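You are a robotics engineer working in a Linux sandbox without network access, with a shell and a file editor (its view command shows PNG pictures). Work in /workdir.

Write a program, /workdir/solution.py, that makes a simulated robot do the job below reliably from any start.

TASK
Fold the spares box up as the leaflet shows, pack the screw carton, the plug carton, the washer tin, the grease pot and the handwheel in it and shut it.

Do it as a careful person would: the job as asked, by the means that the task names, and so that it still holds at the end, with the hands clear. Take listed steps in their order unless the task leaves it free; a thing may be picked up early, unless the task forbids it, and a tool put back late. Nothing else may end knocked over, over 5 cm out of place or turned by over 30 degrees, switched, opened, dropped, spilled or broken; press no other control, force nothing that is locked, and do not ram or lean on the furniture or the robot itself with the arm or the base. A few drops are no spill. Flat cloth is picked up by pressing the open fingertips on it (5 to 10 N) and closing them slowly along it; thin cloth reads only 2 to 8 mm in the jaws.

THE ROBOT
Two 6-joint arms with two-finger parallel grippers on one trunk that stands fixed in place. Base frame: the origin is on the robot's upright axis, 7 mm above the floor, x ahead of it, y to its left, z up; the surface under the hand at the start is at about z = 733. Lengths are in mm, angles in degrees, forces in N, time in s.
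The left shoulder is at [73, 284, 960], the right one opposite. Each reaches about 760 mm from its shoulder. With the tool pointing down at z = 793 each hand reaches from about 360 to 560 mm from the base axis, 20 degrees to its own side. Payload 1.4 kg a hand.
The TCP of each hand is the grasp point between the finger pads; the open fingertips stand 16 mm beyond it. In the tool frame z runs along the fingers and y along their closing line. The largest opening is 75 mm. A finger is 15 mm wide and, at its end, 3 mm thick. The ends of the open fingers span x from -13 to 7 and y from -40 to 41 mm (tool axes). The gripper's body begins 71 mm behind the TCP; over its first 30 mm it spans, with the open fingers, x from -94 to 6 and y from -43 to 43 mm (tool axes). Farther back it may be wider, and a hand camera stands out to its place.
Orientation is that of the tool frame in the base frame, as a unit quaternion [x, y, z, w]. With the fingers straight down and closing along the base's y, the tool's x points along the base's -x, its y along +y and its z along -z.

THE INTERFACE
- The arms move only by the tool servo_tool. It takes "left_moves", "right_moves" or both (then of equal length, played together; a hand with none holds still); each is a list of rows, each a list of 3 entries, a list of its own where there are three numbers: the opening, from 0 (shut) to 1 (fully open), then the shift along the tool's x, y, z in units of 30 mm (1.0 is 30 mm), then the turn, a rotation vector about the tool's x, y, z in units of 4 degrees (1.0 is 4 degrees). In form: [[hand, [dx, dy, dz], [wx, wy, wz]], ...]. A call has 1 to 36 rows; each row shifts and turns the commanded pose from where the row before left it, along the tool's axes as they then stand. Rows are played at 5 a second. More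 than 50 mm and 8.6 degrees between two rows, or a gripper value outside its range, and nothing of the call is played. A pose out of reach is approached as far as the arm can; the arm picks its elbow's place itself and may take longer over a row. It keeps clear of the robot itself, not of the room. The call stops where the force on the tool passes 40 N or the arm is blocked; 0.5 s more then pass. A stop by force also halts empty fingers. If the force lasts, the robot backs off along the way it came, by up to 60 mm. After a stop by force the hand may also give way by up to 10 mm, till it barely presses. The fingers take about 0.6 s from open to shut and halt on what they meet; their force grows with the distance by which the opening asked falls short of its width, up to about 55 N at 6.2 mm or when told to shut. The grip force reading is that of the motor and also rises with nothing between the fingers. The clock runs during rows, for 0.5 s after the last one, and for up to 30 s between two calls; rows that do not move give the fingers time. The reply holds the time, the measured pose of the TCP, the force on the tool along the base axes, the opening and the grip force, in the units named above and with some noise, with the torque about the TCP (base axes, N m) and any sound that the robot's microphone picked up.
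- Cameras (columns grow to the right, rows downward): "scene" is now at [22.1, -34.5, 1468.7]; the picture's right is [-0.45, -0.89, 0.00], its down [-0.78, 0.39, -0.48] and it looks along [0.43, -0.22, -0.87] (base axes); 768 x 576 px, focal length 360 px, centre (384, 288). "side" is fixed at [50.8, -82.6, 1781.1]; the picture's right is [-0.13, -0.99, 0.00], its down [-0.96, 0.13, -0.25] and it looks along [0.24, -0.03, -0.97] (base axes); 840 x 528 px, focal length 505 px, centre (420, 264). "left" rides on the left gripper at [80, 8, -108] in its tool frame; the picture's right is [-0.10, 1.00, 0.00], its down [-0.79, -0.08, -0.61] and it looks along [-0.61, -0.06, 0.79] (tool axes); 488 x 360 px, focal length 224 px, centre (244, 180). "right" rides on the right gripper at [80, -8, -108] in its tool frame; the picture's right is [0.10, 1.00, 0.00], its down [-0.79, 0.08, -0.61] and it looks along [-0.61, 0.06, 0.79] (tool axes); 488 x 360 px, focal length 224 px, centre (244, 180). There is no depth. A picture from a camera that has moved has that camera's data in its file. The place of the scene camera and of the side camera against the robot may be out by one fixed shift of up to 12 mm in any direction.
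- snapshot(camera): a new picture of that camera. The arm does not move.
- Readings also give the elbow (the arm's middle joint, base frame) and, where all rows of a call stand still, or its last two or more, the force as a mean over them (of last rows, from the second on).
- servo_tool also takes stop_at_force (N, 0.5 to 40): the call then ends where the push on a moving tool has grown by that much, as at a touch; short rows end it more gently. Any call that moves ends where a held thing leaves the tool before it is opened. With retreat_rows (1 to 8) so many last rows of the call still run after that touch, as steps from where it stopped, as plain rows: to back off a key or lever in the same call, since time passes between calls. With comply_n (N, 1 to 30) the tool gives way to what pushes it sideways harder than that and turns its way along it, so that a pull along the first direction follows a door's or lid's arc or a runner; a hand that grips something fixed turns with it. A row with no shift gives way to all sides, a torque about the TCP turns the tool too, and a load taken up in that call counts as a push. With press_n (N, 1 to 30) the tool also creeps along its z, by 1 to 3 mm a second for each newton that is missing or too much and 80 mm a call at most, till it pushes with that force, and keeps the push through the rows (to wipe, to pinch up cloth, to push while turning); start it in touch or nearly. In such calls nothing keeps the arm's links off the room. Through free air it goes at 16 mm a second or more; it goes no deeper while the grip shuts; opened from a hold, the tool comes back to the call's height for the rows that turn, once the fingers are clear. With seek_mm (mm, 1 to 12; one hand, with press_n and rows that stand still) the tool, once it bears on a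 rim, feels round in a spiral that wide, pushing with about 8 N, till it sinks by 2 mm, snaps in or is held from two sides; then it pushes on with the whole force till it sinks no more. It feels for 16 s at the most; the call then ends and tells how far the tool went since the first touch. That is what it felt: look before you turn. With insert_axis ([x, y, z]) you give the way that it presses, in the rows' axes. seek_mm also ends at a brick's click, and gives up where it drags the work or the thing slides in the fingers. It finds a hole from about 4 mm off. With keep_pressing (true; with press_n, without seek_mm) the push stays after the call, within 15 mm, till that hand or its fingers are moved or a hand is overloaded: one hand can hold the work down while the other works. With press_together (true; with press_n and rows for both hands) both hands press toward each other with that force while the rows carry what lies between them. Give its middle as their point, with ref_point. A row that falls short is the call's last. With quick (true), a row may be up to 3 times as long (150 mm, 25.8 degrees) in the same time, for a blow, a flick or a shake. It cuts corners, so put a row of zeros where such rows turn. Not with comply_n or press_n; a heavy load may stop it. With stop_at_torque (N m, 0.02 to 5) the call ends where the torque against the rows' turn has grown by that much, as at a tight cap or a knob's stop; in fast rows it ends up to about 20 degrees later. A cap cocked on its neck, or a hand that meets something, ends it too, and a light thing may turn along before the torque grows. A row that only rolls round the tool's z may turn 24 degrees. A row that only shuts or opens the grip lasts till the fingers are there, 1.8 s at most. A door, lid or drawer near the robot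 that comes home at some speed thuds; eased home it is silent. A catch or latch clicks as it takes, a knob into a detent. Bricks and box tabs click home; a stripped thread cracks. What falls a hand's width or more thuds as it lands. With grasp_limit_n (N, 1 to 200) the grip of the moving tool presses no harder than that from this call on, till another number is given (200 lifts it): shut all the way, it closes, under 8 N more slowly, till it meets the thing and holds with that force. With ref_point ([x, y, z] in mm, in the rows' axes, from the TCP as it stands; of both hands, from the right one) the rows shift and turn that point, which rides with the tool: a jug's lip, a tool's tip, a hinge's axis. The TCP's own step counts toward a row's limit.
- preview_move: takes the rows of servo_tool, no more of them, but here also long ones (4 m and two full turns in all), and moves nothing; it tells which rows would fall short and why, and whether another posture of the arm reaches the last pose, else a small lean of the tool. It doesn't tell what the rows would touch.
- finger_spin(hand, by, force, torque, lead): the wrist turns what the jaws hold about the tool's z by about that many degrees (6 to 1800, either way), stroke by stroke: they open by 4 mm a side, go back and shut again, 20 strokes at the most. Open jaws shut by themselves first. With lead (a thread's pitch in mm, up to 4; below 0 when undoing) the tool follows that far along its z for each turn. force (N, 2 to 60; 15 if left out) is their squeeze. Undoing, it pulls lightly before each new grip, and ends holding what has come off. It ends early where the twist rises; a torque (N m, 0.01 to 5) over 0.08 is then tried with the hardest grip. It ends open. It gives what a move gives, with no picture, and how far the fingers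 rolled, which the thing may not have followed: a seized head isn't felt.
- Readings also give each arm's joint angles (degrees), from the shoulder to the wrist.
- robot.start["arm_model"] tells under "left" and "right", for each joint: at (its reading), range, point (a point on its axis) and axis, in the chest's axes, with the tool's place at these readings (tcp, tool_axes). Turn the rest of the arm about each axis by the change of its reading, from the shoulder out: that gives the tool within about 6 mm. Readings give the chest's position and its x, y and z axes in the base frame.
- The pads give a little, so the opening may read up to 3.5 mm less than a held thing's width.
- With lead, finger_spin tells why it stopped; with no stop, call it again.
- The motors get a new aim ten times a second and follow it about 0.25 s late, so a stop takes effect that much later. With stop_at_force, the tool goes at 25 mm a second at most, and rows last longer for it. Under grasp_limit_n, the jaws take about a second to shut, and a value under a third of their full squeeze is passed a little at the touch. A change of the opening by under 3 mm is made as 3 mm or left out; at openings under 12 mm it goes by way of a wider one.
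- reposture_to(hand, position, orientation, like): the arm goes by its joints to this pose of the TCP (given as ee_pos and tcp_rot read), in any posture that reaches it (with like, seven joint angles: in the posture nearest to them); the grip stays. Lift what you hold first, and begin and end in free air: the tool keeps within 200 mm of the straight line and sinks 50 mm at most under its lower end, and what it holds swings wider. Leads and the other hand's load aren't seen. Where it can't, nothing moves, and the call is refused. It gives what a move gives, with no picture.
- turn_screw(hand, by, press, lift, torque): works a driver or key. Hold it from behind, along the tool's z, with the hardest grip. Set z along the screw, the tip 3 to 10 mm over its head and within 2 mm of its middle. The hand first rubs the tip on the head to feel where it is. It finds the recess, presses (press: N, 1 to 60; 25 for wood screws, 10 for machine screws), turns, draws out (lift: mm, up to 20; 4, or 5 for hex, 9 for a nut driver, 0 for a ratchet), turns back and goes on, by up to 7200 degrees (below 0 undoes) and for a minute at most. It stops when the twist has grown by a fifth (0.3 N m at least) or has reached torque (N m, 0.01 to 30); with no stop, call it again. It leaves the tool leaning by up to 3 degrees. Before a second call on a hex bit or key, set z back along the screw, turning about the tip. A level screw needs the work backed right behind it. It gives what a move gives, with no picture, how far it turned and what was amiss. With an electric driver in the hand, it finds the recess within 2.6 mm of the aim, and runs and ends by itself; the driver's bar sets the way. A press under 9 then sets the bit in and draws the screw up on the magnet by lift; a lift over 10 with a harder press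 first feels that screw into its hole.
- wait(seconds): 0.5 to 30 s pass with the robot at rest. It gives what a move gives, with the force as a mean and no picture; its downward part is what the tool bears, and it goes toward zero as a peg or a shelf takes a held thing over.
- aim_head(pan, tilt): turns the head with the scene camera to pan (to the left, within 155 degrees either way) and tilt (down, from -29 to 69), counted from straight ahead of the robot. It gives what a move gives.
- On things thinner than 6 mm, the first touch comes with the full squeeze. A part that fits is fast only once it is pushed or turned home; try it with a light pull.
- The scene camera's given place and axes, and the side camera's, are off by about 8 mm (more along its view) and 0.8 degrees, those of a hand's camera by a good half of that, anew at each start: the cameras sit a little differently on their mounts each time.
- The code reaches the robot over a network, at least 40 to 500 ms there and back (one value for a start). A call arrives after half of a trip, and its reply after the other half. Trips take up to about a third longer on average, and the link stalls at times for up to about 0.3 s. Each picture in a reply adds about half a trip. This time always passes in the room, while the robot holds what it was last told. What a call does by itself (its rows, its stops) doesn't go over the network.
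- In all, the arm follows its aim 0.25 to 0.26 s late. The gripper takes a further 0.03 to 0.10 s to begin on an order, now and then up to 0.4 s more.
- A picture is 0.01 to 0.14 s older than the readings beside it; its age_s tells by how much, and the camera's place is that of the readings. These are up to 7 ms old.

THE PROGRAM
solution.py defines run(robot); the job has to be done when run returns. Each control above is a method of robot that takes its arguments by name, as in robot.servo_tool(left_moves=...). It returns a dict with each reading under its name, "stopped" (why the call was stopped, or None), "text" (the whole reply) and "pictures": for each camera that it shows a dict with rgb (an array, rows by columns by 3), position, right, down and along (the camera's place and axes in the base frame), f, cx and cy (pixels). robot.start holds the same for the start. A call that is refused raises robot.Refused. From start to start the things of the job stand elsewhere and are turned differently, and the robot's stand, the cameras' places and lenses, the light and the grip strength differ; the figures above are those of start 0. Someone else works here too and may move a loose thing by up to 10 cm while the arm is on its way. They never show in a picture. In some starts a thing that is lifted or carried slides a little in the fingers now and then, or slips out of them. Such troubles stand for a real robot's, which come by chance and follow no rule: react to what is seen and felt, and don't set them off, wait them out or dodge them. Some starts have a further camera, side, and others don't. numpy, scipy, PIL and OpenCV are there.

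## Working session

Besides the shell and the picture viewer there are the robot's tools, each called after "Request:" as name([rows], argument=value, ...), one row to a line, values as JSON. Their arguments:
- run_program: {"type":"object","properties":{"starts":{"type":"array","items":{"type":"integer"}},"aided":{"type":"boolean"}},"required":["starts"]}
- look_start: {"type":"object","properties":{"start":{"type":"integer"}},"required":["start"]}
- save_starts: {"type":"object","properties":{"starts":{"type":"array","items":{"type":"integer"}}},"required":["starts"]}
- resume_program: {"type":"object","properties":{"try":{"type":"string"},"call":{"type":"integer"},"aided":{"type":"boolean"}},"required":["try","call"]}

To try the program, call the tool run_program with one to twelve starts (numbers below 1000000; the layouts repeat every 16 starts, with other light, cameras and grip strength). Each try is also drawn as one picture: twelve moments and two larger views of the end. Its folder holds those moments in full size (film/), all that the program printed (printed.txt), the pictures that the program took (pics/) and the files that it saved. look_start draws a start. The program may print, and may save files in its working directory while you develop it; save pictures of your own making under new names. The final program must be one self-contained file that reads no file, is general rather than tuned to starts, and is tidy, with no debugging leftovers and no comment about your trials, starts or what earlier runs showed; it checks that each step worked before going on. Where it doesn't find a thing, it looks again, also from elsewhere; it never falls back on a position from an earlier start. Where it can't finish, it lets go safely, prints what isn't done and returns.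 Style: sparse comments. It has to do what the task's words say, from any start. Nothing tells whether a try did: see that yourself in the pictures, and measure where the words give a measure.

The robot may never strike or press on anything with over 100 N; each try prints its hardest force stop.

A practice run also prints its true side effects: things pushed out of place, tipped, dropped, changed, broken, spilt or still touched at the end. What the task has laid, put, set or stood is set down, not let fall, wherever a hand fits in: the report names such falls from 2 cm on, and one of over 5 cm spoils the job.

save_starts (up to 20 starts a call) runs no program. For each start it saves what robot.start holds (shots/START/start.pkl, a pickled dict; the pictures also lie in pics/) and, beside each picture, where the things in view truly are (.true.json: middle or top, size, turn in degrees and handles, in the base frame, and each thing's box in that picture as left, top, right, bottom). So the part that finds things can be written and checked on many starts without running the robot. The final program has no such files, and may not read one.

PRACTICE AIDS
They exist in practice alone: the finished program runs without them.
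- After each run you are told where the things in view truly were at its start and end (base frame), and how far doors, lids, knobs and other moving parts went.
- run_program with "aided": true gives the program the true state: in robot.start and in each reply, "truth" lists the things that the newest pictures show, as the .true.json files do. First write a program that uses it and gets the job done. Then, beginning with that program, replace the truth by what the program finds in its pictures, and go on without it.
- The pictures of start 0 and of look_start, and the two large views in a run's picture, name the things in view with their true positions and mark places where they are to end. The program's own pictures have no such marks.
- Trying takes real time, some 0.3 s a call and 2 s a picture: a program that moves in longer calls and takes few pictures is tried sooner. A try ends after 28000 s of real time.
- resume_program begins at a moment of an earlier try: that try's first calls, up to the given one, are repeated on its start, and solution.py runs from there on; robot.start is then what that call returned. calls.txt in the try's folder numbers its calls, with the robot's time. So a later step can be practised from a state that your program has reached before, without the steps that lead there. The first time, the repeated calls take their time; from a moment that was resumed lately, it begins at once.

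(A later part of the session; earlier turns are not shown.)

```bash
cd /workdir; cat src/c_rig.py
```

```text
# ---------------------------------------------------------------- moving the arms

LAG = np.array([0.28, 0.68, 0.5, 0.45, 0.45, 0.43])
BACKLASH = np.array([0.15, 0.03, 0.02, 0.02, 0.06, 0.05])
STIFFNESS = np.array([80, 80, 80, 10, 10, 10]) * 1e3
FLEX = np.array([0.4, 0.45, 0.05])
HOME = np.array([0.0, -8.0, 118.0, 70.0, 90.0, 0.0])
RADII = arm_balls("left", HOME[None], 0)[1]
BULK = [22, 24, 28, 30, 31, 32, 35, 36, 37, 38]


class Step:
    """A waypoint: the tool's point `at` comes to p, turned as R, and pushes there with the force `push`."""

    def __init__(self, p, R, width, at=TIP, push=0 * Z, speed=60.0, hold=0):
        self.p, self.R, self.width, self.at, self.push, self.speed, self.hold = p, R, width, at, push, speed, hold

    def but(self, **changes):
        return Step(**{**vars(self), **changes})

    def shifted(self, shift, **changes):
        return self.but(p=self.p + shift, **changes)


class Option:
    """One way for a hand to do something, given by its key steps. It makes the first `alone` before the other hand comes."""

    def __init__(self, hand, steps, cost=0.0, way=None, alone=0):
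        self.hand, self.steps, self.cost, self.way, self.alone = hand, steps, cost, way, alone
        self.columns = [np.array([getattr(step, key) for step in steps]) for key in ("p", "R", "width", "at", "push")]
        self.merit, self.balls = -np.inf, None


class Build:
    """How an arm differs from its drawing: in its joints' zeros and play, at its shoulder and at its tool."""

    def __init__(self, hand, errors):
        zeros, play, shift, tilt, self.tool = np.split(errors, (6, 12, 15, 17))
        shoulder = np.array([60.0, 300.0 * SIDE[hand], 960.0])
        self.hand, self.offsets, self.tilt = hand, zeros + play, turned([*tilt, 0])
        self.shift = shift + shoulder - self.tilt @ shoulder

    def angles(self, q):
        return q + self.offsets + sag(self.hand, q + self.offsets)

    def pose(self, q):
        p, R = frames(self.hand, self.angles(q))[2:]
        return (p + R @ self.tool) @ self.tilt.T + self.shift, self.tilt @ R

    def joints(self, p, R):
        R = self.tilt.T @ R
        q = ik(self.hand, (p - self.shift) @ self.tilt - R @ self.tool, R)
        return q - self.offsets - sag(self.hand, q)

    def balls(self, q, width):
        centres, radii = arm_balls(self.hand, self.angles(q), width, self.tool)
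        return centres @ self.tilt.T + self.shift, radii


class Arm:
    """One arm: its readings and what it has been told."""

    def __init__(self, name, reply):
        self.name = name
        self.build, self.doubt = Build(name, np.zeros(20)), 30.0
        self.read(reply)
        self.width = self.opening
        self.rebase()

    def read(self, reply):
        self.q = ik(self.name, np.array(reply[self.name + "_ee_pos"]), Rot.from_quat(reply[self.name + "_tcp_rot"]).as_matrix())
        self.opening = reply[self.name + "_opening"]
        self.force = np.array(reply.get(self.name + "_mean force", reply[self.name + "_ft_force"]))

    def rebase(self):
        self.aim, self.told = self.q, self.q
        self.push, self.lead = np.zeros(3), np.zeros(6)

    def posture(self):
        return self.q - BACKLASH * self.lead / LAG

    def pose(self, q=None, at=0 * Z):
        p, R = self.build.pose(self.posture() if q is None else q)
        return p + R @ at, R

    def reached(self, step):
        """Where a step's point truly is: under a push the hand also bends in a way that isn't read."""
        p, R = self.pose(at=step.at)
        return p - R @ (FLEX * (step.push @ R))

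    def joints(self, p, R):
        return self.build.joints(p, R)

    def strain(self, q, at, push):
        """How far the soft joints must be told beyond q to push with this force."""
        points, axes, p, R = frames(self.name, q + self.build.offsets)
        levers = np.cross(axes, (p + np.einsum("...ij,...j", R, at))[..., None, :] - points)
        return np.degrees(np.einsum("...ij,...j", levers, push) / STIFFNESS)

    def rows(self, steps):
        """The joint angles to be told, the opening and the push, for each fifth of a second."""
        rows = []
        for step in steps:
            p0, R0 = self.pose(self.aim, step.at)
            turn = Rot.from_matrix(R0.T @ step.R).as_rotvec(degrees=True)
            goal = self.joints(step.p - step.R @ step.at, step.R)
            n = 1 + int(max(np.linalg.norm(step.p - p0) * 5 / step.speed, np.linalg.norm(turn) / 5,
                            np.abs(goal - self.aim).max() / 5, np.linalg.norm(step.push - self.push) / 4))
            t = np.arange(1, n + 1) / n
            R = R0 @ turned(np.outer(t, turn))
            aims = self.joints(p0 + np.outer(t, step.p - p0) - R @ step.at, R)
            rows += self.follow(aims, step.width, step.at, self.push + np.outer(t, step.push - self.push))
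            rows += rows[-1:] * step.hold
        return rows

    def follow(self, aims, width, at=TIP, pushes=0 * Z):
        rows, pushes = [], np.broadcast_to(pushes, (len(aims), 3))
        for aim, push, strain in zip(aims, pushes, self.strain(aims, at, pushes)):
            self.lead = np.clip(self.lead + 2.0 * (aim - self.aim), -LAG, LAG)
            self.aim, self.push, self.width = aim, push, width
            rows.append((np.clip(aim + self.lead + strain, Q_LOW, Q_HIGH), width, push))
        return rows


class Rig:
    """Both arms and what stands round them."""

    def __init__(self, robot):
        self.robot = robot
        self.arms = {hand: Arm(hand, robot.start) for hand in HANDS}
        self.box, self.bench, self.walls, self.spares, self.packed = None, [], [], {}, []
        self.hold, self.heard, self.eyes = None, "", Eyes(self)

    def play(self, rows, **options):
        moves = {hand: [] for hand in rows}
        for row in zip(*rows.values()):
            for parts in range(1, 40):
                p, R = (np.array(part) for part in zip(*(frames(hand, np.linspace(self.arms[hand].told, told, parts + 1))[2:]
                                                         for hand, (told, _, _) in zip(rows, row))))
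                shifts = np.einsum("hnji,hnj->hni", R[:, :-1], np.diff(p, axis=1)) / 30
                turns = np.array([Rot.from_matrix(each[:-1].transpose(0, 2, 1) @ each[1:]).as_rotvec(degrees=True) for each in R]) / 4
                if np.linalg.norm(shifts, axis=2).max() < 1.5 and np.linalg.norm(turns, axis=2).max() < 2.1:
                    break
            for hand, (told, width, _), *own in zip(rows, row, shifts.tolist(), turns.tolist()):
                moves[hand] += [[min(width / OPEN, 1.0), shift, turn] for shift, turn in zip(*own)]
                self.arms[hand].told = told
        for k in range(0, max(map(len, moves.values())), 36):
            reply = self.robot.servo_tool(**{hand + "_moves": own[k:k + 36] for hand, own in moves.items()}, **options)
            self.heard += reply["text"]
            for arm in self.arms.values():
                arm.read(reply)
            trouble = reply["stopped"] or [reply[key] for key in reply if "out of reach" in key]
            if trouble:
                for hand in rows:
                    self.arms[hand].rebase()
                if "left the tool" in trouble:
                    return self.play({hand: own[-1:] * 3 for hand, own in rows.items()}, **options)
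                raise Failed(f"the arms were stopped: {trouble}")

    def move(self, hand, steps, grip=None):
        """A hand that holds the box down meanwhile leans against this one's push."""
        rows = {hand: self.arms[hand].rows(steps)}
        if self.hold and steps:
            holder, step = self.arms[self.hold.hand], self.hold.steps[-1]
            pushes = step.push - np.array([push for _, _, push in rows[hand]]) * (0.6, 0.6, 0)
            rows[holder.name] = holder.follow(np.tile(holder.aim, (len(pushes), 1)), step.width, step.at, pushes)
        self.play(rows, **({"grasp_limit_n": grip} if grip else {}))

    def guide(self, hand, steps, near, most=(4, 4, 14)):
        """Makes the steps one by one, pushing harder while the hand lags. Returns how far it falls short in the end."""
        more = np.zeros(3)
        for step in steps:
            for _ in range(4):
                told = step.but(push=step.push + more)
                self.move(hand, [told])
                off = step.p - self.arms[hand].reached(told)
                more = np.clip(more + off * (0.1, 0.1, 0.35), np.negative(most), most)
                if np.linalg.norm(off) < near:
                    break
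            log_step(self, hand, told, off)
        return off

    def room(self, hand, aims, told, widths, touching=(), box=None):
        """The room that is left in each posture beyond what is needed, and its balls, as told and as they truly lie.

        The fingers' ends may touch the things that are named."""
        arm, box = self.arms[hand], box or self.box
        true, radii = arm.build.balls(aims, widths)
        balls = arm_balls(hand, told, widths)[0]
        room = 4 * (np.minimum(np.minimum(aims, told) - Q_LOW, Q_HIGH - np.maximum(aims, told)).min(1) - 2)
        packed = [(box.at(*middle), box.axes @ axes, half) for middle, axes, half in self.packed]
        every = self.bench + packed + (box.blocks() if box else []) + [spare.block() for spare in self.spares.values()]
        others = (self.walls + self.bench * ("bench" not in touching) + packed + (box.blocks(touching) if box else [])
                  + [spare.block() for name, spare in self.spares.items() if name not in touching])
        for centres, part, blocks, needed, weight in (
                (balls, slice(-11), TRUNK, 6, 1), (true, slice(PADS * ("walls" in touching), None), self.walls, 12 + arm.doubt, 1),
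                (true, slice(PADS, -11), every, 5 + arm.doubt, 1.5), (true, slice(PADS), others, 1 + arm.doubt, 3)):
            live = room > -25
            gaps = block_gaps(centres[live, part], radii[part], blocks)
            room[live] = np.minimum(room[live], weight * (gaps.min(1) - needed))
        return room, np.stack([balls, true], 1)

    def inland(self, points):
        """How far points lie from the bench's near edge."""
        middle, axes, half = self.bench[0]
        return (points - middle) @ axes[:, 0] + half[0]

    def apart(self, hand, balls):
        """The room to spare between postures of one arm and the other arm as it stands."""
        other = self.arms[OTHER[hand]]
        told, true = arm_balls(other.name, other.told[None], other.width)[0], other.build.balls(other.q[None], other.width)[0]
        return arm_gaps(balls, np.stack([told, true], 1)[None])[:, 0]

    def rate(self, options, touching=(), box=None):
        """Those of the options, each of as many steps, that can be carried out: the best first.

        If the box that is given lies elsewhere than the true one, they are moved along with it."""
        rated, box = [], box or self.box
        turn = box.axes @ self.box.axes.T
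        for hand, arm in self.arms.items():
            own = [option for option in options if option.hand == hand]
            if not own:
                continue
            p, R, width, at, push = map(np.array, zip(*(option.columns for option in own)))
            p, R, push = (p - self.box.centre) @ turn.T + box.centre, turn @ R, push @ turn.T
            aims = arm.joints(p - np.einsum("...ij,...j", R, at), R)
            reached = ((aims > Q_LOW) & (aims < Q_HIGH)).all((1, 2)) & (np.ptp(aims, axis=1).max(1) < 130)
            kept = np.flatnonzero(reached & ((self.inland(p) > 15) | (push[..., 2] > -4)).all(1))
            if not len(kept):
                continue
            aims, width, at, push = aims[kept], width[kept], at[kept], push[kept]
            told = aims + arm.strain(aims, at, push)
            room, balls = self.room(hand, aims.reshape(-1, 6), told.reshape(-1, 6), width.ravel(), touching, box)
            for k, least, own_balls in zip(kept, room.reshape(width.shape).min(1), balls.reshape(width.shape + balls.shape[1:])):
                if least > -2:
                    own[k].merit, own[k].balls = merit(least) - own[k].cost, own_balls[own[k].alone:]
                    rated.append(own[k])
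        return sorted(rated, key=lambda option: -option.merit)

    def pair(self, works, holds):
        """The best of the rated options for a hand that works and one that holds against it, and their merit."""
        best, top = (None, None), -np.inf
        for hand in HANDS:
            own = [option for option in holds if option.hand != hand][:600]
            if not own:
                continue
            merits, spots, balls = map(np.array, zip(*((hold.merit, hold.steps[1].p, hold.balls[1:3]) for hold in own)))
            for work in [option for option in works if option.hand == hand][:30]:
                hardest = max(work.steps, key=lambda step: np.hypot(*step.push[:2]))
                totals = work.merit + merits - np.abs(np.cross(spots - hardest.p, hardest.push)[:, 2]) / 70
                left = np.flatnonzero(totals > top)
                bounds = totals[left] + merit(arm_gaps(work.balls, balls[left], BULK).min(0))
                for bound, k in sorted(zip(bounds, left), reverse=True):
                    if bound <= top:
                        break
                    total = totals[k] + merit(arm_gaps(work.balls, balls[k:k + 1]).min())
                    if total > top:
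                        best, top = (work, own[k]), total
        return *best, top

    def route(self, hand, goal, width):
        """Joint angles along a free way to the goal, or None."""
        arm = self.arms[hand]

        def room(aims):
            left, balls = self.room(hand, aims, aims, max(width, arm.opening))
            return np.minimum(left - 8, self.apart(hand, balls))

        def line(a, b):
            far = np.linalg.norm(arm.pose(a)[0] - arm.pose(b)[0])
            return np.linspace(a, b, 2 + int(max(np.abs(b - a).max() / 3.5, far / 14)))[1:]

        ends = np.array([arm.aim, goal])
        p, R = arm.pose(ends)
        rng = np.random.default_rng(0)
        nodes = [ends, HOME[None]] + [arm.joints(p + Z * up, R) for up in (30, 70, 130)]
        nodes += [arm.joints(p + rng.normal((0, 0, 60), 50), R) for _ in range(15)]
        nodes += [rng.dirichlet((1, 1, 0.5), 60) @ np.vstack([ends, HOME]) + rng.normal(0, 14, (60, 6))]
        nodes = np.vstack(nodes)
        free = room(nodes)
        keep = np.r_[True, True, free[2:] > 0]
        nodes, slack = nodes[keep], np.minimum(free[keep] - 2, 0)
        cost = np.linalg.norm((nodes[:, None] - nodes) * (1, 1, 1, 0.6, 0.6, 0.3), axis=2) + 8
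        checked = set()
        for _ in range(250):
            before = dijkstra(cost, indices=1, return_predecessors=True)[1]
            if before[0] < 0:
                break
            way = [0]
            while way[-1] != 1:
                way.append(before[way[-1]])
            for a, b in zip(way, way[1:]):
                aims = line(nodes[a], nodes[b])
                k = np.arange(1, len(aims) + 1)
                if (a, b) not in checked and (room(aims) < np.minimum(np.minimum(slack[a] + k, slack[b] + len(k) - k), 0)).any():
                    cost[a, b] = cost[b, a] = 0
                    break
                checked.add((a, b))
            else:
                return np.vstack([line(nodes[a], nodes[b])[::-2][::-1] for a, b in zip(way, way[1:])])
        return None

    def go(self, hand, goal, width):
        aims = self.route(hand, goal, width)
        if aims is None:
            raise Failed(f"there is no free way for the {hand} arm")
        arm = self.arms[hand]
        self.play({hand: arm.follow(aims, width)})
        if (np.abs(arm.q - arm.told) > 3).any():
            log('DRIFT', hand, (arm.q - arm.told).round(1))
            p, R = frames(hand, arm.told)[2:]
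            with suppress(self.robot.Refused):
                arm.read(self.robot.reposture_to(hand=hand, position=list(p), orientation=list(Rot.from_matrix(R).as_quat())))

    def travel(self, hand, step):
        self.go(hand, self.arms[hand].joints(step.p - step.R @ step.at, step.R), step.width)

    def park(self, *hands):
        aims = np.array([[pan, *HOME[1:]] for pan in (-45, -25, -5)])
        for hand in hands:
            aim = aims[np.argmax(np.minimum(self.room(hand, aims, aims, OPEN)[0], 30))]
            if np.abs(self.arms[hand].aim - aim).max() > 2:
                self.go(hand, aim, self.arms[hand].width)

    def let_go(self):
        """Eases the hands off whatever they touch, the one that holds last, and takes them away."""
        hands = sorted(HANDS, key=lambda hand: bool(self.hold) and hand == self.hold.hand)
        self.hold = None
        for arm in map(self.arms.get, hands):
            with suppress(Failed):
                if self.room(arm.name, arm.q[None], arm.q[None], arm.opening)[0][0] < 10:
                    here = Step(*arm.pose(at=TIP), min(arm.opening + 20 * (arm.opening > arm.width + 0.5), OPEN), speed=40)
                    self.move(arm.name, [here.but(width=arm.width), here.but(hold=4)])
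                    ways = [here.shifted(50 * unit(Z * up - here.R[:, 2])) for up in (0, 1, 4)]
                    aims = np.array([arm.joints(way.p - way.R @ TIP, way.R) for way in ways])
                    self.move(arm.name, [ways[self.room(arm.name, aims, aims, here.width)[0].argmax()]])
                self.park(arm.name)


def arm_gaps(a, b, part=slice(None)):
    """The room between each posture a of one arm and each series of postures b of the other.

    It is the least of that as they are told, as they lie, and if the first slips to where it is told."""
    flat = b.reshape(-1, *b.shape[2:])
    gaps = [ball_gaps(a[:, i, part], flat[:, k, part], RADII[part]) - needed for i, k, needed in ((0, 0, 10), (1, 1, 12), (0, 1, 8))]
    return np.reshape(gaps, (3, len(a), *b.shape[:2])).min((0, 3))


def merit(room):
    return np.where(room > -2, -25 * np.exp(-room / 14), -np.inf)
```

```bash
cd /workdir; cat src/e_plan.py src/f_fold.py
```

```text
# ---------------------------------------------------------------- setting the box where the hands can work on it

ALL_CARD = ("bench", *PANELS)


class Hinge:
    """A crease, and steps for an open hand that reaches across it. A positive roll turns it the way the card folds.

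    The way is the hand's place along the crease, which way round it is and how it leans along the crease."""

    def __init__(self, box, name, way=(0, 1, 0)):
        self.origin, self.axes = box.crease(name)
        self.along, self.flip, self.pitch = way

    def out(self, angle):
        return self.axes @ rot(Y, -angle)[:, 0]

    def point(self, angle, radius):
        return self.origin + self.axes[:, 1] * self.along + self.out(angle) * radius - self.out(angle + 90) * CARD / 2

    def polar(self, p):
        x, _, z = (p - self.origin) @ self.axes
        radius = np.hypot(x, z)
        return wrap(np.degrees(np.arctan2(z, x) + CARD / 2 / radius) - 90) + 90, radius

    def step(self, p, roll, width, finger=1, depth=0.0, **more):
        """The pad of the outer (1) or the inner (-1) finger at p, so far from its end."""
        R = self.axes @ rot(Y, -roll) @ rot(X, self.pitch) @ leaning(90 * self.flip)
        up = R.T @ self.out(roll + 90)
        across = finger * np.sign(R[:, 1] @ self.axes[:, 0]) * width / 2
        return Step(p, R, width, TIP + (-5 * np.clip(10 * up[0], -1, 1), across, 0) + depth * up, **more)


def each_way(steps, alongs, pitches=range(-30, 31, 10)):
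    """Options for both hands, from a function that gives the key steps for a way of reaching across a crease."""
    ways = {way: steps(way) for way in product(alongs, (1, -1), pitches)}
    return [Option(hand, own, abs(way[0]) / 40 + abs(way[2]) / 7, way) for way, own in ways.items() for hand in HANDS]


def lowest(R):
    """The point of the shut fingertips that touches a level surface first."""
    return TIP - np.clip(10 * R[2], -1, 1) * (5, 2, 0)


def pinch(box, name, way, angle=None):
    """The fingers shut on a standing panel."""
    hinge, angle = Hinge(box, name, way), angle or box.angles[name]
    return hinge.step(hinge.point(angle, 22) + hinge.out(angle + 90) * CARD / 2, angle - 90, 0, speed=35)


def presses(box, spots, force, against=0 * Z):
    """The ways to hold the card down with shut fingers, and what they may touch."""
    options, attitudes = [], [(0, 0), *product(range(0, 360, 45), (17, 34))]
    for yaw, (toward, lean) in product(range(0, 360, 45), attitudes):
        R = leaning(yaw, toward, lean)
        for spot in spots:
            down = Step(box.at(*spot, CARD), R, 0, lowest(R), speed=30)
            steps = [down.shifted(-70 * R[:, 2]), down, down.but(push=against - force * Z), down.but(push=-force * Z)]
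            options += [Option(hand, steps, lean / 8) for hand in HANDS]
    return options, ["bench"] + [name for name in PANELS if box.pose(name)[1][2, 2] > 0.98]


def clamps(box, ys, force=7):
    """The ways to hold the box by one of its standing sides."""
    def steps(name, way):
        shut = pinch(box, name, way)
        return [shut.shifted(55 * Z, width=30), shut.but(width=30, hold=3), shut, shut.but(hold=6), shut.but(push=-force * Z)]

    return [option for name, s in zip(SIDES, (1, -1)) if box.angles[name] > 70
            for option in each_way(partial(steps, name), [s * y for y in ys], range(-30, 31, 15))], ALL_CARD


def drags(box):
    """The ways to set the open fingertips on the base."""
    options = []
    for x, y, yaw, pitch in product((-40, 20), (-40, 40), range(0, 360, 30), (-20, 0, 20)):
        down = Step(box.at(x, y, CARD), box.axes @ leaning(yaw) @ rot(Y, pitch), OPEN, TIP - 5 * np.sign(pitch) * X, speed=30)
        options += [Option(hand, [down.shifted(70 * Z), down, down, down.but(push=-9 * Z)], abs(pitch) / 5) for hand in HANDS]
    return options, ("bench", "base")


def approach(rig, option):
    rig.travel(option.hand, option.steps[0])
    if rig.eyes.track([option.hand]) > 9:
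        raise Failed("the box has moved")


@contextmanager
def holding(rig, hold):
    approach(rig, hold)
    rig.move(hold.hand, [hold.steps[1], *hold.steps[3:]], 30)
    rig.hold = hold
    yield
    rig.hold = None
    rig.move(hold.hand, hold.steps[1::-1])


@contextmanager
def working(rig, ways, sweeps=()):
    """Gets one hand to hold the box and the other to where its work begins; gives that hand and its way."""
    work, hold = arrange(rig, ways, sweeps)
    rig.park(work.hand)
    with holding(rig, hold):
        approach(rig, work)
        yield work.hand, work.way
        rig.park(work.hand)


def between(box, goal, share):
    return box.moved(box.centre + share * (goal.centre - box.centre), box.yaw + share * (goal.yaw - box.yaw))


def haul(rig, goal):
    """The best grip for sliding the box toward a goal, and how far that gets it."""
    box = rig.box
    grips = [clamps(box, (-50, 0, 50), 0)] + [drags(box)] * (not rig.packed)
    for share, (options, touching) in product((1, 0.75, 0.5, 0.3), grips):
        merits = dict.fromkeys(options, 0)
        for part in (0, 0.5, 1):
            merits = {option: merits[option] + option.merit for option in rig.rate(merits, touching, between(box, goal, part * share))}
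        if merits:
            return max(merits, key=merits.get), between(box, goal, share)
    raise Failed("no hand can slide the box")


def slide(rig, goal):
    for _ in range(6):
        box, (grip, stop) = rig.box, haul(rig, goal)
        turn, held = stop.axes @ box.axes.T, grip.steps[-1]
        *off, there = (step.but(p=stop.centre + turn @ (step.p - box.centre), R=turn @ step.R) for step in (*grip.steps[:2], held))
        push = held.push + (0.5 - 0.45 * held.push[2]) * unit(there.p - held.p)
        rig.park(OTHER[grip.hand])
        approach(rig, grip)
        rig.move(grip.hand, [*grip.steps[1:], held.but(push=push), there.but(push=push, hold=1), there, *off[::-1]], 25)
        rig.box = stop
        rig.park(grip.hand)
        rig.eyes.track(shift=15, turn=8)
        log('slid', grip.hand[0], round(rig.box.distance(stop)), round(rig.box.distance(goal)))
        if rig.box.distance(goal) < 14:
            return


def clearance(box, poses, things):
    """How far the box stays from these things in each pose, given as x, y, z and yaw."""
    points = (rim(box)[0][::3] - box.centre) @ box.axes
    return block_gaps(poses[:, None, :3] + points @ rot(Z, -poses[:, 3]), 0, things).min(1)


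def roomy(rig, poses, sweeps, gap):
    """The poses in which the box can go through these sets of angles."""
    for angles in sweeps:
        poses = poses[clearance(rig.box.folded(angles), poses, rig.walls + TRUNK) > gap]
    return poses


def places(rig, sweeps):
    """The poses on the bench to which the box can be slid in a straight line, and how many spares are in the way."""
    box, here = rig.box, np.r_[rig.box.centre, rig.box.yaw]
    goals = np.array([(x, y, here[2], here[3] + turn) for x, y, turn in product(range(240, 600, 20), range(-340, 220, 20), range(-50, 51, 10))])
    goals = goals[(rig.inland(goals[:, :3]) > 80) & (rig.inland(goals[:, :3] + 110 * rot(Z, goals[:, 3])[..., 1]) > 25)]
    goals = roomy(rig, goals, [{}, *sweeps], 12)
    least, shares = min(clearance(box, here[None], rig.walls + TRUNK)[0] - 1, 10), np.linspace(0.1, 1, 10)
    for share in shares:
        goals = goals[clearance(box, here + share * (goals - here), rig.walls + TRUNK) > least]
    blocked = np.zeros(len(goals))
    for spare in rig.spares.values():
        blocked += leeway(box, here + shares[:, None, None] * (goals - here), spare.foot).min(0) < spare.radius + 8
    return goals, blocked


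def leeway(box, poses, points):
    """How far points of the bench are from the box in these poses."""
    local = np.einsum("...i,...ij", points - poses[..., :3], rot(Z, poses[..., 3]))
    return block_gaps(local, 0, box.moved(0 * Z, 0).blocks())


def best_place(rig, goals, blocked, worth):
    """Tries the goals, each time the one that may be the best for all that is known."""
    points, bounds, found = goals * (1, 1, 0, 2.5), np.zeros(len(goals)), [(-np.inf, 0)]
    fares = np.linalg.norm(points - np.r_[rig.box.centre[:2], 0, 2.5 * rig.box.yaw], axis=1) / 30 + 24 * blocked ** 0.7
    while len(found) <= min(len(goals), np.interp(max(found)[0], (-90, -45, -25), (150, 40, 10))):
        k = np.argmax(bounds - fares)
        found.append((worth(rig.box.moved(goals[k, :3], goals[k, 3])) - fares[k], k))
        bounds = np.minimum(bounds, found[-1][0] + fares[k] + 1.5 * np.linalg.norm(points - points[k], axis=1))
        bounds[k] = -np.inf
    value, k = max(found)
    return (rig.box.moved(goals[k, :3], goals[k, 3]), value) if len(goals) and value + fares[k] > -100 else (None, -np.inf)


def best_ways(rig, box, works, holds=None):
    """The best options for working and for holding, were the box to lie like this one, and their merit."""
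    def rated(options, touching=ALL_CARD, angles=()):
        return rig.rate(options, touching, box.folded(dict(angles)))

    works = rated(*works)
    if not works:
        return None, None, -150
    work, hold, value = rig.pair(works, rated(*holds)) if holds else (works[0], None, 2 * works[0].merit)
    return work, hold, max(value, works[0].merit - 100)


def arrange(rig, ways, sweeps=()):
    """Slides the box, if need be, to where one of the ways can be carried out with room to spare, and returns the best."""
    enough = -45
    for _ in range(4):
        box, options = rig.box, ways(rig.box)
        free = len(roomy(rig, np.array([[*box.centre, box.yaw]]), sweeps, 2))
        work, hold, value = best_ways(rig, box, *options) if free else (None, None, -np.inf)
        if value < enough:
            rig.eyes.count_spares()
            goal, promise = best_place(rig, *places(rig, sweeps), lambda there: best_ways(rig, there, *options)[2])
            log_place(value, goal, promise)
        if work and (value >= enough or value > promise - 5):
            log_plan(rig, work, hold, value)
            return work, hold
        if not goal:
            break
        clear_way(rig, goal)
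        slide(rig, goal)
        enough = min(enough, promise - 15)
    raise Failed("the hands cannot get at the box")


# ---------------------------------------------------------------- folding

FINGER_END = np.array([(x, y, 0) for x in (6, -7) for y in (2.7, 0)])
FINGER_TAPER = np.array([(x, y, -1) for x in (0.01, -0.66) for y in (0.19, 0)])
FRONT_SPOTS = list(product((-55, -25, 0, 25, 55), (0, 50)))
LOCKED = {"front wall": 90, "wall top": 80, "inner wall": 100}

# The panels that are turned up from the bench: their span, the force that this takes, the angle to rest at,
# and where to work on them and to hold the card down.
UPTURNS = {
    "right side": (49, 6.5, 90, (-50, 0, 50), list(product((-55, 0), (-60, 0, 60)))),
    "left side": (49, 6.5, 90, (-50, 0, 50), list(product((55, 0), (-60, 0, 60)))),
    "right lid wing": (41.5, 7.1, 94, (50, 15, -20), list(product((-50, 0), (170, 225, 275)))),
    "left lid wing": (41.5, 7.1, 94, (-50, -15, 20), list(product((50, 0), (170, 225, 275)))),
    "lid flap": (42, 7.9, 68, (-60, -30, 0, 30, 60), list(product((-55, 0, 55), (245, 280)))),
}


def sprung(angle):
    """Where a crease comes to rest that has been bent this far."""
    return max(0.63 * (angle - 14), 0)


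def bend(rig, hand, hinge, steps, most, inward=0.0, back=False):
    """Takes a finger round a crease, pushing harder while it lags, and perhaps back. Returns how far the card was bent."""
    arm, more, peak, done = rig.arms[hand], np.zeros(3), 0.0, []
    for step in steps:
        axes = hinge.axes @ rot(Y, -hinge.polar(step.p)[0])
        for _ in range(5):
            done.append(step.but(push=step.push + axes @ (more - X * inward * max(more[2], 0))))
            rig.move(hand, done[-1:])
            off = (step.p - arm.reached(done[-1])) @ axes
            if abs(off[0]) > 14 or off[2] < -20:
                log('slip', round(peak), off)
                raise Failed("the finger slipped off the card")
            peak = max(peak, hinge.polar(arm.reached(done[-1]))[0])
            more = np.clip(more + (0.05, 0.1, 0.25) * off, (-1.5, -3, -most), (1.5 * (not inward), 3, most))
            if off[2] < (2 if step is steps[-1] else 5):
                break
    log(f'peak{peak:.0f},{more[2]:.0f}N')
    steps = [step for step in done[::-1] if back and hinge.polar(step.p)[0] > sprung(peak)]
    rig.move(hand, [step.but(push=share * step.push, speed=60, hold=0) for step, share in zip(steps, np.linspace(0.6, 0, len(steps)))])
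    return peak


def lift_steps(hinge, span, force, lean, end, roll=-8, fade=1.0):
    """The outer finger slides along the bench to a panel's edge, leans on it and takes it up by friction."""
    edge = hinge.step(hinge.point(0, span), roll, 55, speed=30)
    beside = edge.shifted(9 * hinge.out(0))
    steps = [beside.shifted(60 * Z), beside, beside.but(push=-5 * Z, hold=1), edge.but(push=-lean * hinge.out(0) - 3 * Z, hold=2)]
    for angle in np.linspace(0, end, 2 + int(end / 6))[1:]:
        push = force * min(angle / 14, 1) * hinge.out(angle + 90) - lean * np.interp(angle, (20, 45), (1, fade)) * hinge.out(angle)
        steps.append(hinge.step(hinge.point(angle, span), roll, 55, push=push, speed=5 + span / 5))
    return steps


def sweep_steps(hinge, span, force, start, end):
    """The outer finger comes down beside a raised panel and takes it on round its crease."""
    depth = min(span * np.sin(np.radians(start)), 15.0)
    edge = hinge.step(hinge.point(start, span), -8, 55, depth=depth, speed=30)
    beside = edge.shifted(9 * hinge.out(0))
    steps = [beside.shifted((depth + 25) * Z), beside, edge, edge.but(push=-force / 2 * np.cos(np.radians(start)) * hinge.out(0))]
    for angle in np.linspace(start, end, 2 + int((end - start) / 13))[1:]:
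        roll, width = np.interp(angle, (start, start + 60), (-8, 4)), np.interp(angle, (40, 90), (55, 32))
        push = hinge.out(angle + 90) - max(np.cos(np.radians(angle)), 0.2) * hinge.out(angle)
        push *= force * (angle + 16 - max(start, sprung(angle))) / 95
        if angle < 90 + roll:
            steps.append(hinge.step(hinge.point(angle, span), roll, width, depth=depth, push=push, speed=35))
        else:
            steps.append(hinge.step(hinge.point(angle, span - depth), roll, width, push=push * span / (span - depth), speed=35))
    return steps


def turn_up(rig, name):
    """Lifts a panel off the bench, and bends it so far over that it springs back to its angle."""
    span, force, goal, alongs, spots = UPTURNS[name]

    def key_steps(way):
        hinge = Hinge(rig.box, name, way)
        return lift_steps(hinge, span, force, 2.4 * force, 1)[:4] + sweep_steps(hinge, span, force, 25, beyond)[:2:-3][::-1]

    beyond = 14 + goal / 0.63
    with working(rig, lambda box: ([each_way(key_steps, alongs)], presses(box, spots, 19, 1.4 * force * Hinge(box, name).out(0))),
                 [{name: 60}, {name: 90}]) as (hand, way):
        for tries in range(6):
            hinge, start = Hinge(rig.box, name, way), rig.box.angles[name]
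            if start < 12:
                steps = lift_steps(hinge, span, force, 2.4 * force, 45 if tries or start > 4 else 25)
            else:
                steps = sweep_steps(hinge, span, force, start, beyond)
            rig.move(hand, steps[:4])
            rest = max(start, sprung(bend(rig, hand, hinge, steps[4:], 1.2 * force, back=True)))
            beside = hinge.step(hinge.point(rest, span) + 12 * hinge.out(0), -8, 55)
            rig.move(hand, [beside, beside.shifted(40 * Z)])
            rig.box = rig.box.folded({name: rest})
            rig.eyes.gauge(shapes(name))
            short = goal - rig.box.angles[name]
            if short < 4 or start >= 12 and beyond > 174:
                break
            beyond = min(beyond + short * (start >= 12), 176)


def ear_steps(box, name, way, count=15, end=160):
    """The inner finger takes an ear round while the outer one stays behind the side, which it sets upright in the end."""
    side, (roll, flip, pitch) = PANELS[name][0], way
    hinge, wall, start = Hinge(box.folded({side: 88}), name), Hinge(box, side, (0, flip, pitch)), box.angles[name]
    inward, steps = -wall.out(0), []
    for angle in np.linspace(start, end, count):
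        R, onward = wall.step(hinge.origin, np.interp(angle, (40, 120), (roll, 0)), 0).R, hinge.out(angle + 90)
        mirror, depth = np.array([1, np.sign(R[:, 1] @ inward), 1]), np.interp(angle, (-30, 0, 40, 110), (24, 36, 35, 20))
        corners = (FINGER_END + np.multiply.outer((0, depth / -R[2, 2]), FINGER_TAPER)).reshape(-1, 3) * mirror @ R.T * (1, 1, 0)
        ahead = corners @ onward
        jut = np.average(corners, 0, np.exp(ahead / 3))
        jut += onward * (ahead.max() - jut @ onward)
        p = hinge.point(angle, np.interp(angle, (20, 160), (49, 36))) + (22 - depth) * Z
        width = max((p - jut - hinge.origin) @ inward + np.interp(angle, (100, end), (12, 2)), 13)
        steps.append(Step(p, R, width, TIP + mirror * Y * width / 2 + jut @ R, onward * np.interp(angle, (start, 100, end), (0, 1, 0)), 40))
    beside = steps[0].shifted(-hinge.out(start + 90) * (10 + 0.8 * max(87 - box.angles[side], 0)))
    upright = wall.step(hinge.origin - 20 * hinge.out(0) + 5 * Z, 0, 72, push=3 * inward, speed=30, hold=2)
    clear = upright.shifted(-8 * inward, push=0 * Z, hold=0)
    return [beside.shifted(55 * Z), beside, *steps, upright, clear, clear.shifted(45 * Z)]


def turn_in(rig, name):
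    def ways(box):
        options = each_way(lambda way: ear_steps(box, name, way, 4), (-15, -5))
        for option in options:
            overhang = (FINGER_TAPER @ option.steps[2].R.T @ Hinge(box, name).out(180)).max()
            option.cost += 5 + option.way[0] / 3 + 20 * max(overhang, 0)
        return (options, (name, PANELS[name][0])), presses(box, list(product((-55, 55), (-165, -55, 55, 116))), 16)

    with working(rig, ways) as (hand, way):
        steps = ear_steps(rig.box, name, way)
        rig.move(hand, steps[:3], 20)
        peak = bend(rig, hand, Hinge(rig.box.folded({PANELS[name][0]: 88}), name), steps[3:-3], 4, 0.7)
        rig.move(hand, steps[-3:])
        rig.box = rig.box.folded({name: sprung(peak), PANELS[name][0]: 90})


def set_upright(rig, name, angle=90):
    """Friction in a well bent crease keeps a panel at the angle to which the fingers turn it."""
    def steps(way):
        a, b = pinch(rig.box, name, way), pinch(rig.box, name, way, angle)
        return [a.shifted(60 * Z, width=32), a.but(width=32), a.but(hold=5), b.but(push=-2 * Z, hold=2), b.but(width=32, hold=3),
                b.shifted(-60 * b.R[:, 2], width=32)]

    work, _ = arrange(rig, lambda box: [(each_way(steps, (-50, 0, 50)), [name])])
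    rig.park(OTHER[work.hand])
    approach(rig, work)
    rig.move(work.hand, steps(work.way), 15)
    rig.box = rig.box.folded({name: 90})


def raise_front(rig, name):
    """Bends the front wall up by its far edge, and its upper half over the ears."""
    def strokes(way):
        hinge, top = Hinge(rig.box, "front wall", way), Hinge(rig.box.folded({"front wall": 93}), name, way)
        start = rig.box.angles["front wall"]
        steps = lift_steps(hinge, 100.5, 2.8, 5.3, 60, -20, 0.4) if start < 7 else sweep_steps(hinge, 100.5, 2.8, start, max(start, 60))
        steps += [hinge.step(hinge.point(angle, radius), -20, 55, push=4 * hinge.out(angle + 90), speed=35)
                  for angle, radius in ((68, 92), (76, 84), (84, 82), (92, 82), (99, 82))]
        return hinge, steps, top, [hinge.step(top.point(angle, 32), -15, 55, push=7 * top.out(angle + 90), speed=35) for angle in (20, 35, 50, 65)]

    def key_steps(way):
        _, steps, _, over = strokes(way)
        return steps[:4] + steps[-6::5] + over[-1:]

    with working(rig, lambda box: ([each_way(key_steps, (-20, 0, 20))], presses(box, FRONT_SPOTS, 19))) as (hand, way):
        hinge, steps, top, over = strokes(way)
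        if rig.box.angles["front wall"] < 7:
            # A first small lift leaves the edge high enough for the fingertip to get under it.
            first = lift_steps(hinge, 100.5, 2.5, 7.8, 8, -20)
            low = first[3].shifted(5 * Z, push=-4 * hinge.out(0), speed=15, hold=0)
            rig.move(hand, [*first, low])
            steps[0] = low.shifted(9 * hinge.out(0), push=0 * Z)
        rig.move(hand, steps[:4])
        bend(rig, hand, hinge, steps[4:], 4)
        bend(rig, hand, top, over, 6)
        rig.move(hand, [steps[k].but(push=0 * Z) for k in (-1, -5)] + [steps[-6].shifted(25 * hinge.out(0), push=0 * Z)])
        rig.box = rig.box.folded({"front wall": 52, name: 29})


def roll_step(box, way, wall, top):
    """The inner finger on the inner wall; towards the end the outer one backs the front wall."""
    first = min(top * 0.9, 96)
    hinge, inner = Hinge(box, "front wall", way), Hinge(box.folded({"front wall": wall, "wall top": first}), "inner wall", way)
    if wall + top < 100:
        p = inner.point(top - first, 44.6) - 19 * Z + 6.3 * hinge.out(0)
    else:
        p = inner.point(top - first, np.interp(top, (90, 120, 160), (27, 31, 37))) + np.interp(wall + top, (170, 190), (2.7, 0)) * hinge.out(0)
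    width = min(55, (hinge.origin - p) @ hinge.out(0) + np.interp(top, (115, 135, 160), (16, 5, 8))) if top > 95 else 55
    push = np.interp(wall + top, (120, 180, 230, 250), (0, 5, 5, 3)) * -Z - 2 * hinge.out(0)
    return hinge.step(p, np.interp(top, (40, 90, 120, 160), (0, -8, -8, 14)), width, -1, push=push, speed=35)


def lock_front(rig, name):
    """Rolls the inner wall down over the ears and pinches it till its tabs click home."""
    def steps(way):
        wall, top = rig.box.angles["front wall"], rig.box.angles["wall top"] + rig.box.angles[name]
        path = [*np.linspace((wall, top), (90, top + 15), 4), *((90, angle) for angle in np.arange(160, top + 20, -13)[::-1])]
        rolling = [roll_step(rig.box, way, *angles) for angles in path]
        beside = rolling[0].shifted(-12 * rig.box.axes[:, 1], push=0 * Z)
        return [beside.shifted(40 * Z), beside, *rolling]

    def ways(box):
        options = each_way(lambda way: steps(way)[:2] + [roll_step(box, way, 90, top) for top in (90, 160)], (-20, 0, 20))
        return (options, ALL_CARD, LOCKED), presses(box, FRONT_SPOTS, 19, -5 * box.axes[:, 1])

    arrange(rig, ways)
    for side in SIDES:
        set_upright(rig, side)
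    with working(rig, ways) as (hand, way):
        hinge, rolling = Hinge(rig.box, "front wall", way), steps(way)
        rig.move(hand, rolling[:2], 15)
        if abs(rig.guide(hand, rolling[2:], 6)[2]) > 14:
            raise Failed("the inner wall does not go down")
        shut = hinge.step(hinge.point(90, 12) - 7 * hinge.out(0), 18, 0, push=-5 * Z, hold=6)
        for grip in (55, 25, 10, 4):
            rig.move(hand, [shut], grip)
            log(rig.arms[hand].opening)
        free = shut.shifted(10 * Z, width=40, push=0 * Z, hold=4)
        rig.move(hand, [free, free.shifted(70 * Z, width=50, hold=0)])
        rig.box = rig.box.folded(LOCKED)


def shapes(name):
    """The sets of angles that a panel, and those that fold with it, may have."""
    if name in LOCKED:
        return [LOCKED] + [dict(zip(LOCKED, (wall, 0.9 * top, 0.1 * top))) for wall, top in product(range(0, 91, 5), range(0, 130, 9))]
    if name in ("back wall", "lid"):
        return [{"back wall": wall, "lid": lid} for wall, lid in product(range(0, 91, 5), repeat=2)]
    return [{name: angle} for angle in range(-40 * ("ear" in name), 112, 2)]


def fold(rig, name, least, action):
    """Works on a panel until it is seen to rest at this angle or more."""
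    trouble = "it springs back"
    for _ in range(4):
        log_start(rig, name)
        try:
            action(rig, name)
        except Failed as failure:
            log('FAILED', failure)
            trouble = failure
            rig.let_go()
        rig.eyes.inspect(shapes(name))
        log_end(rig, name)
        if rig.box.angles[name] >= least:
            return
    raise Failed(f"the {name} could not be folded: {trouble}")
```

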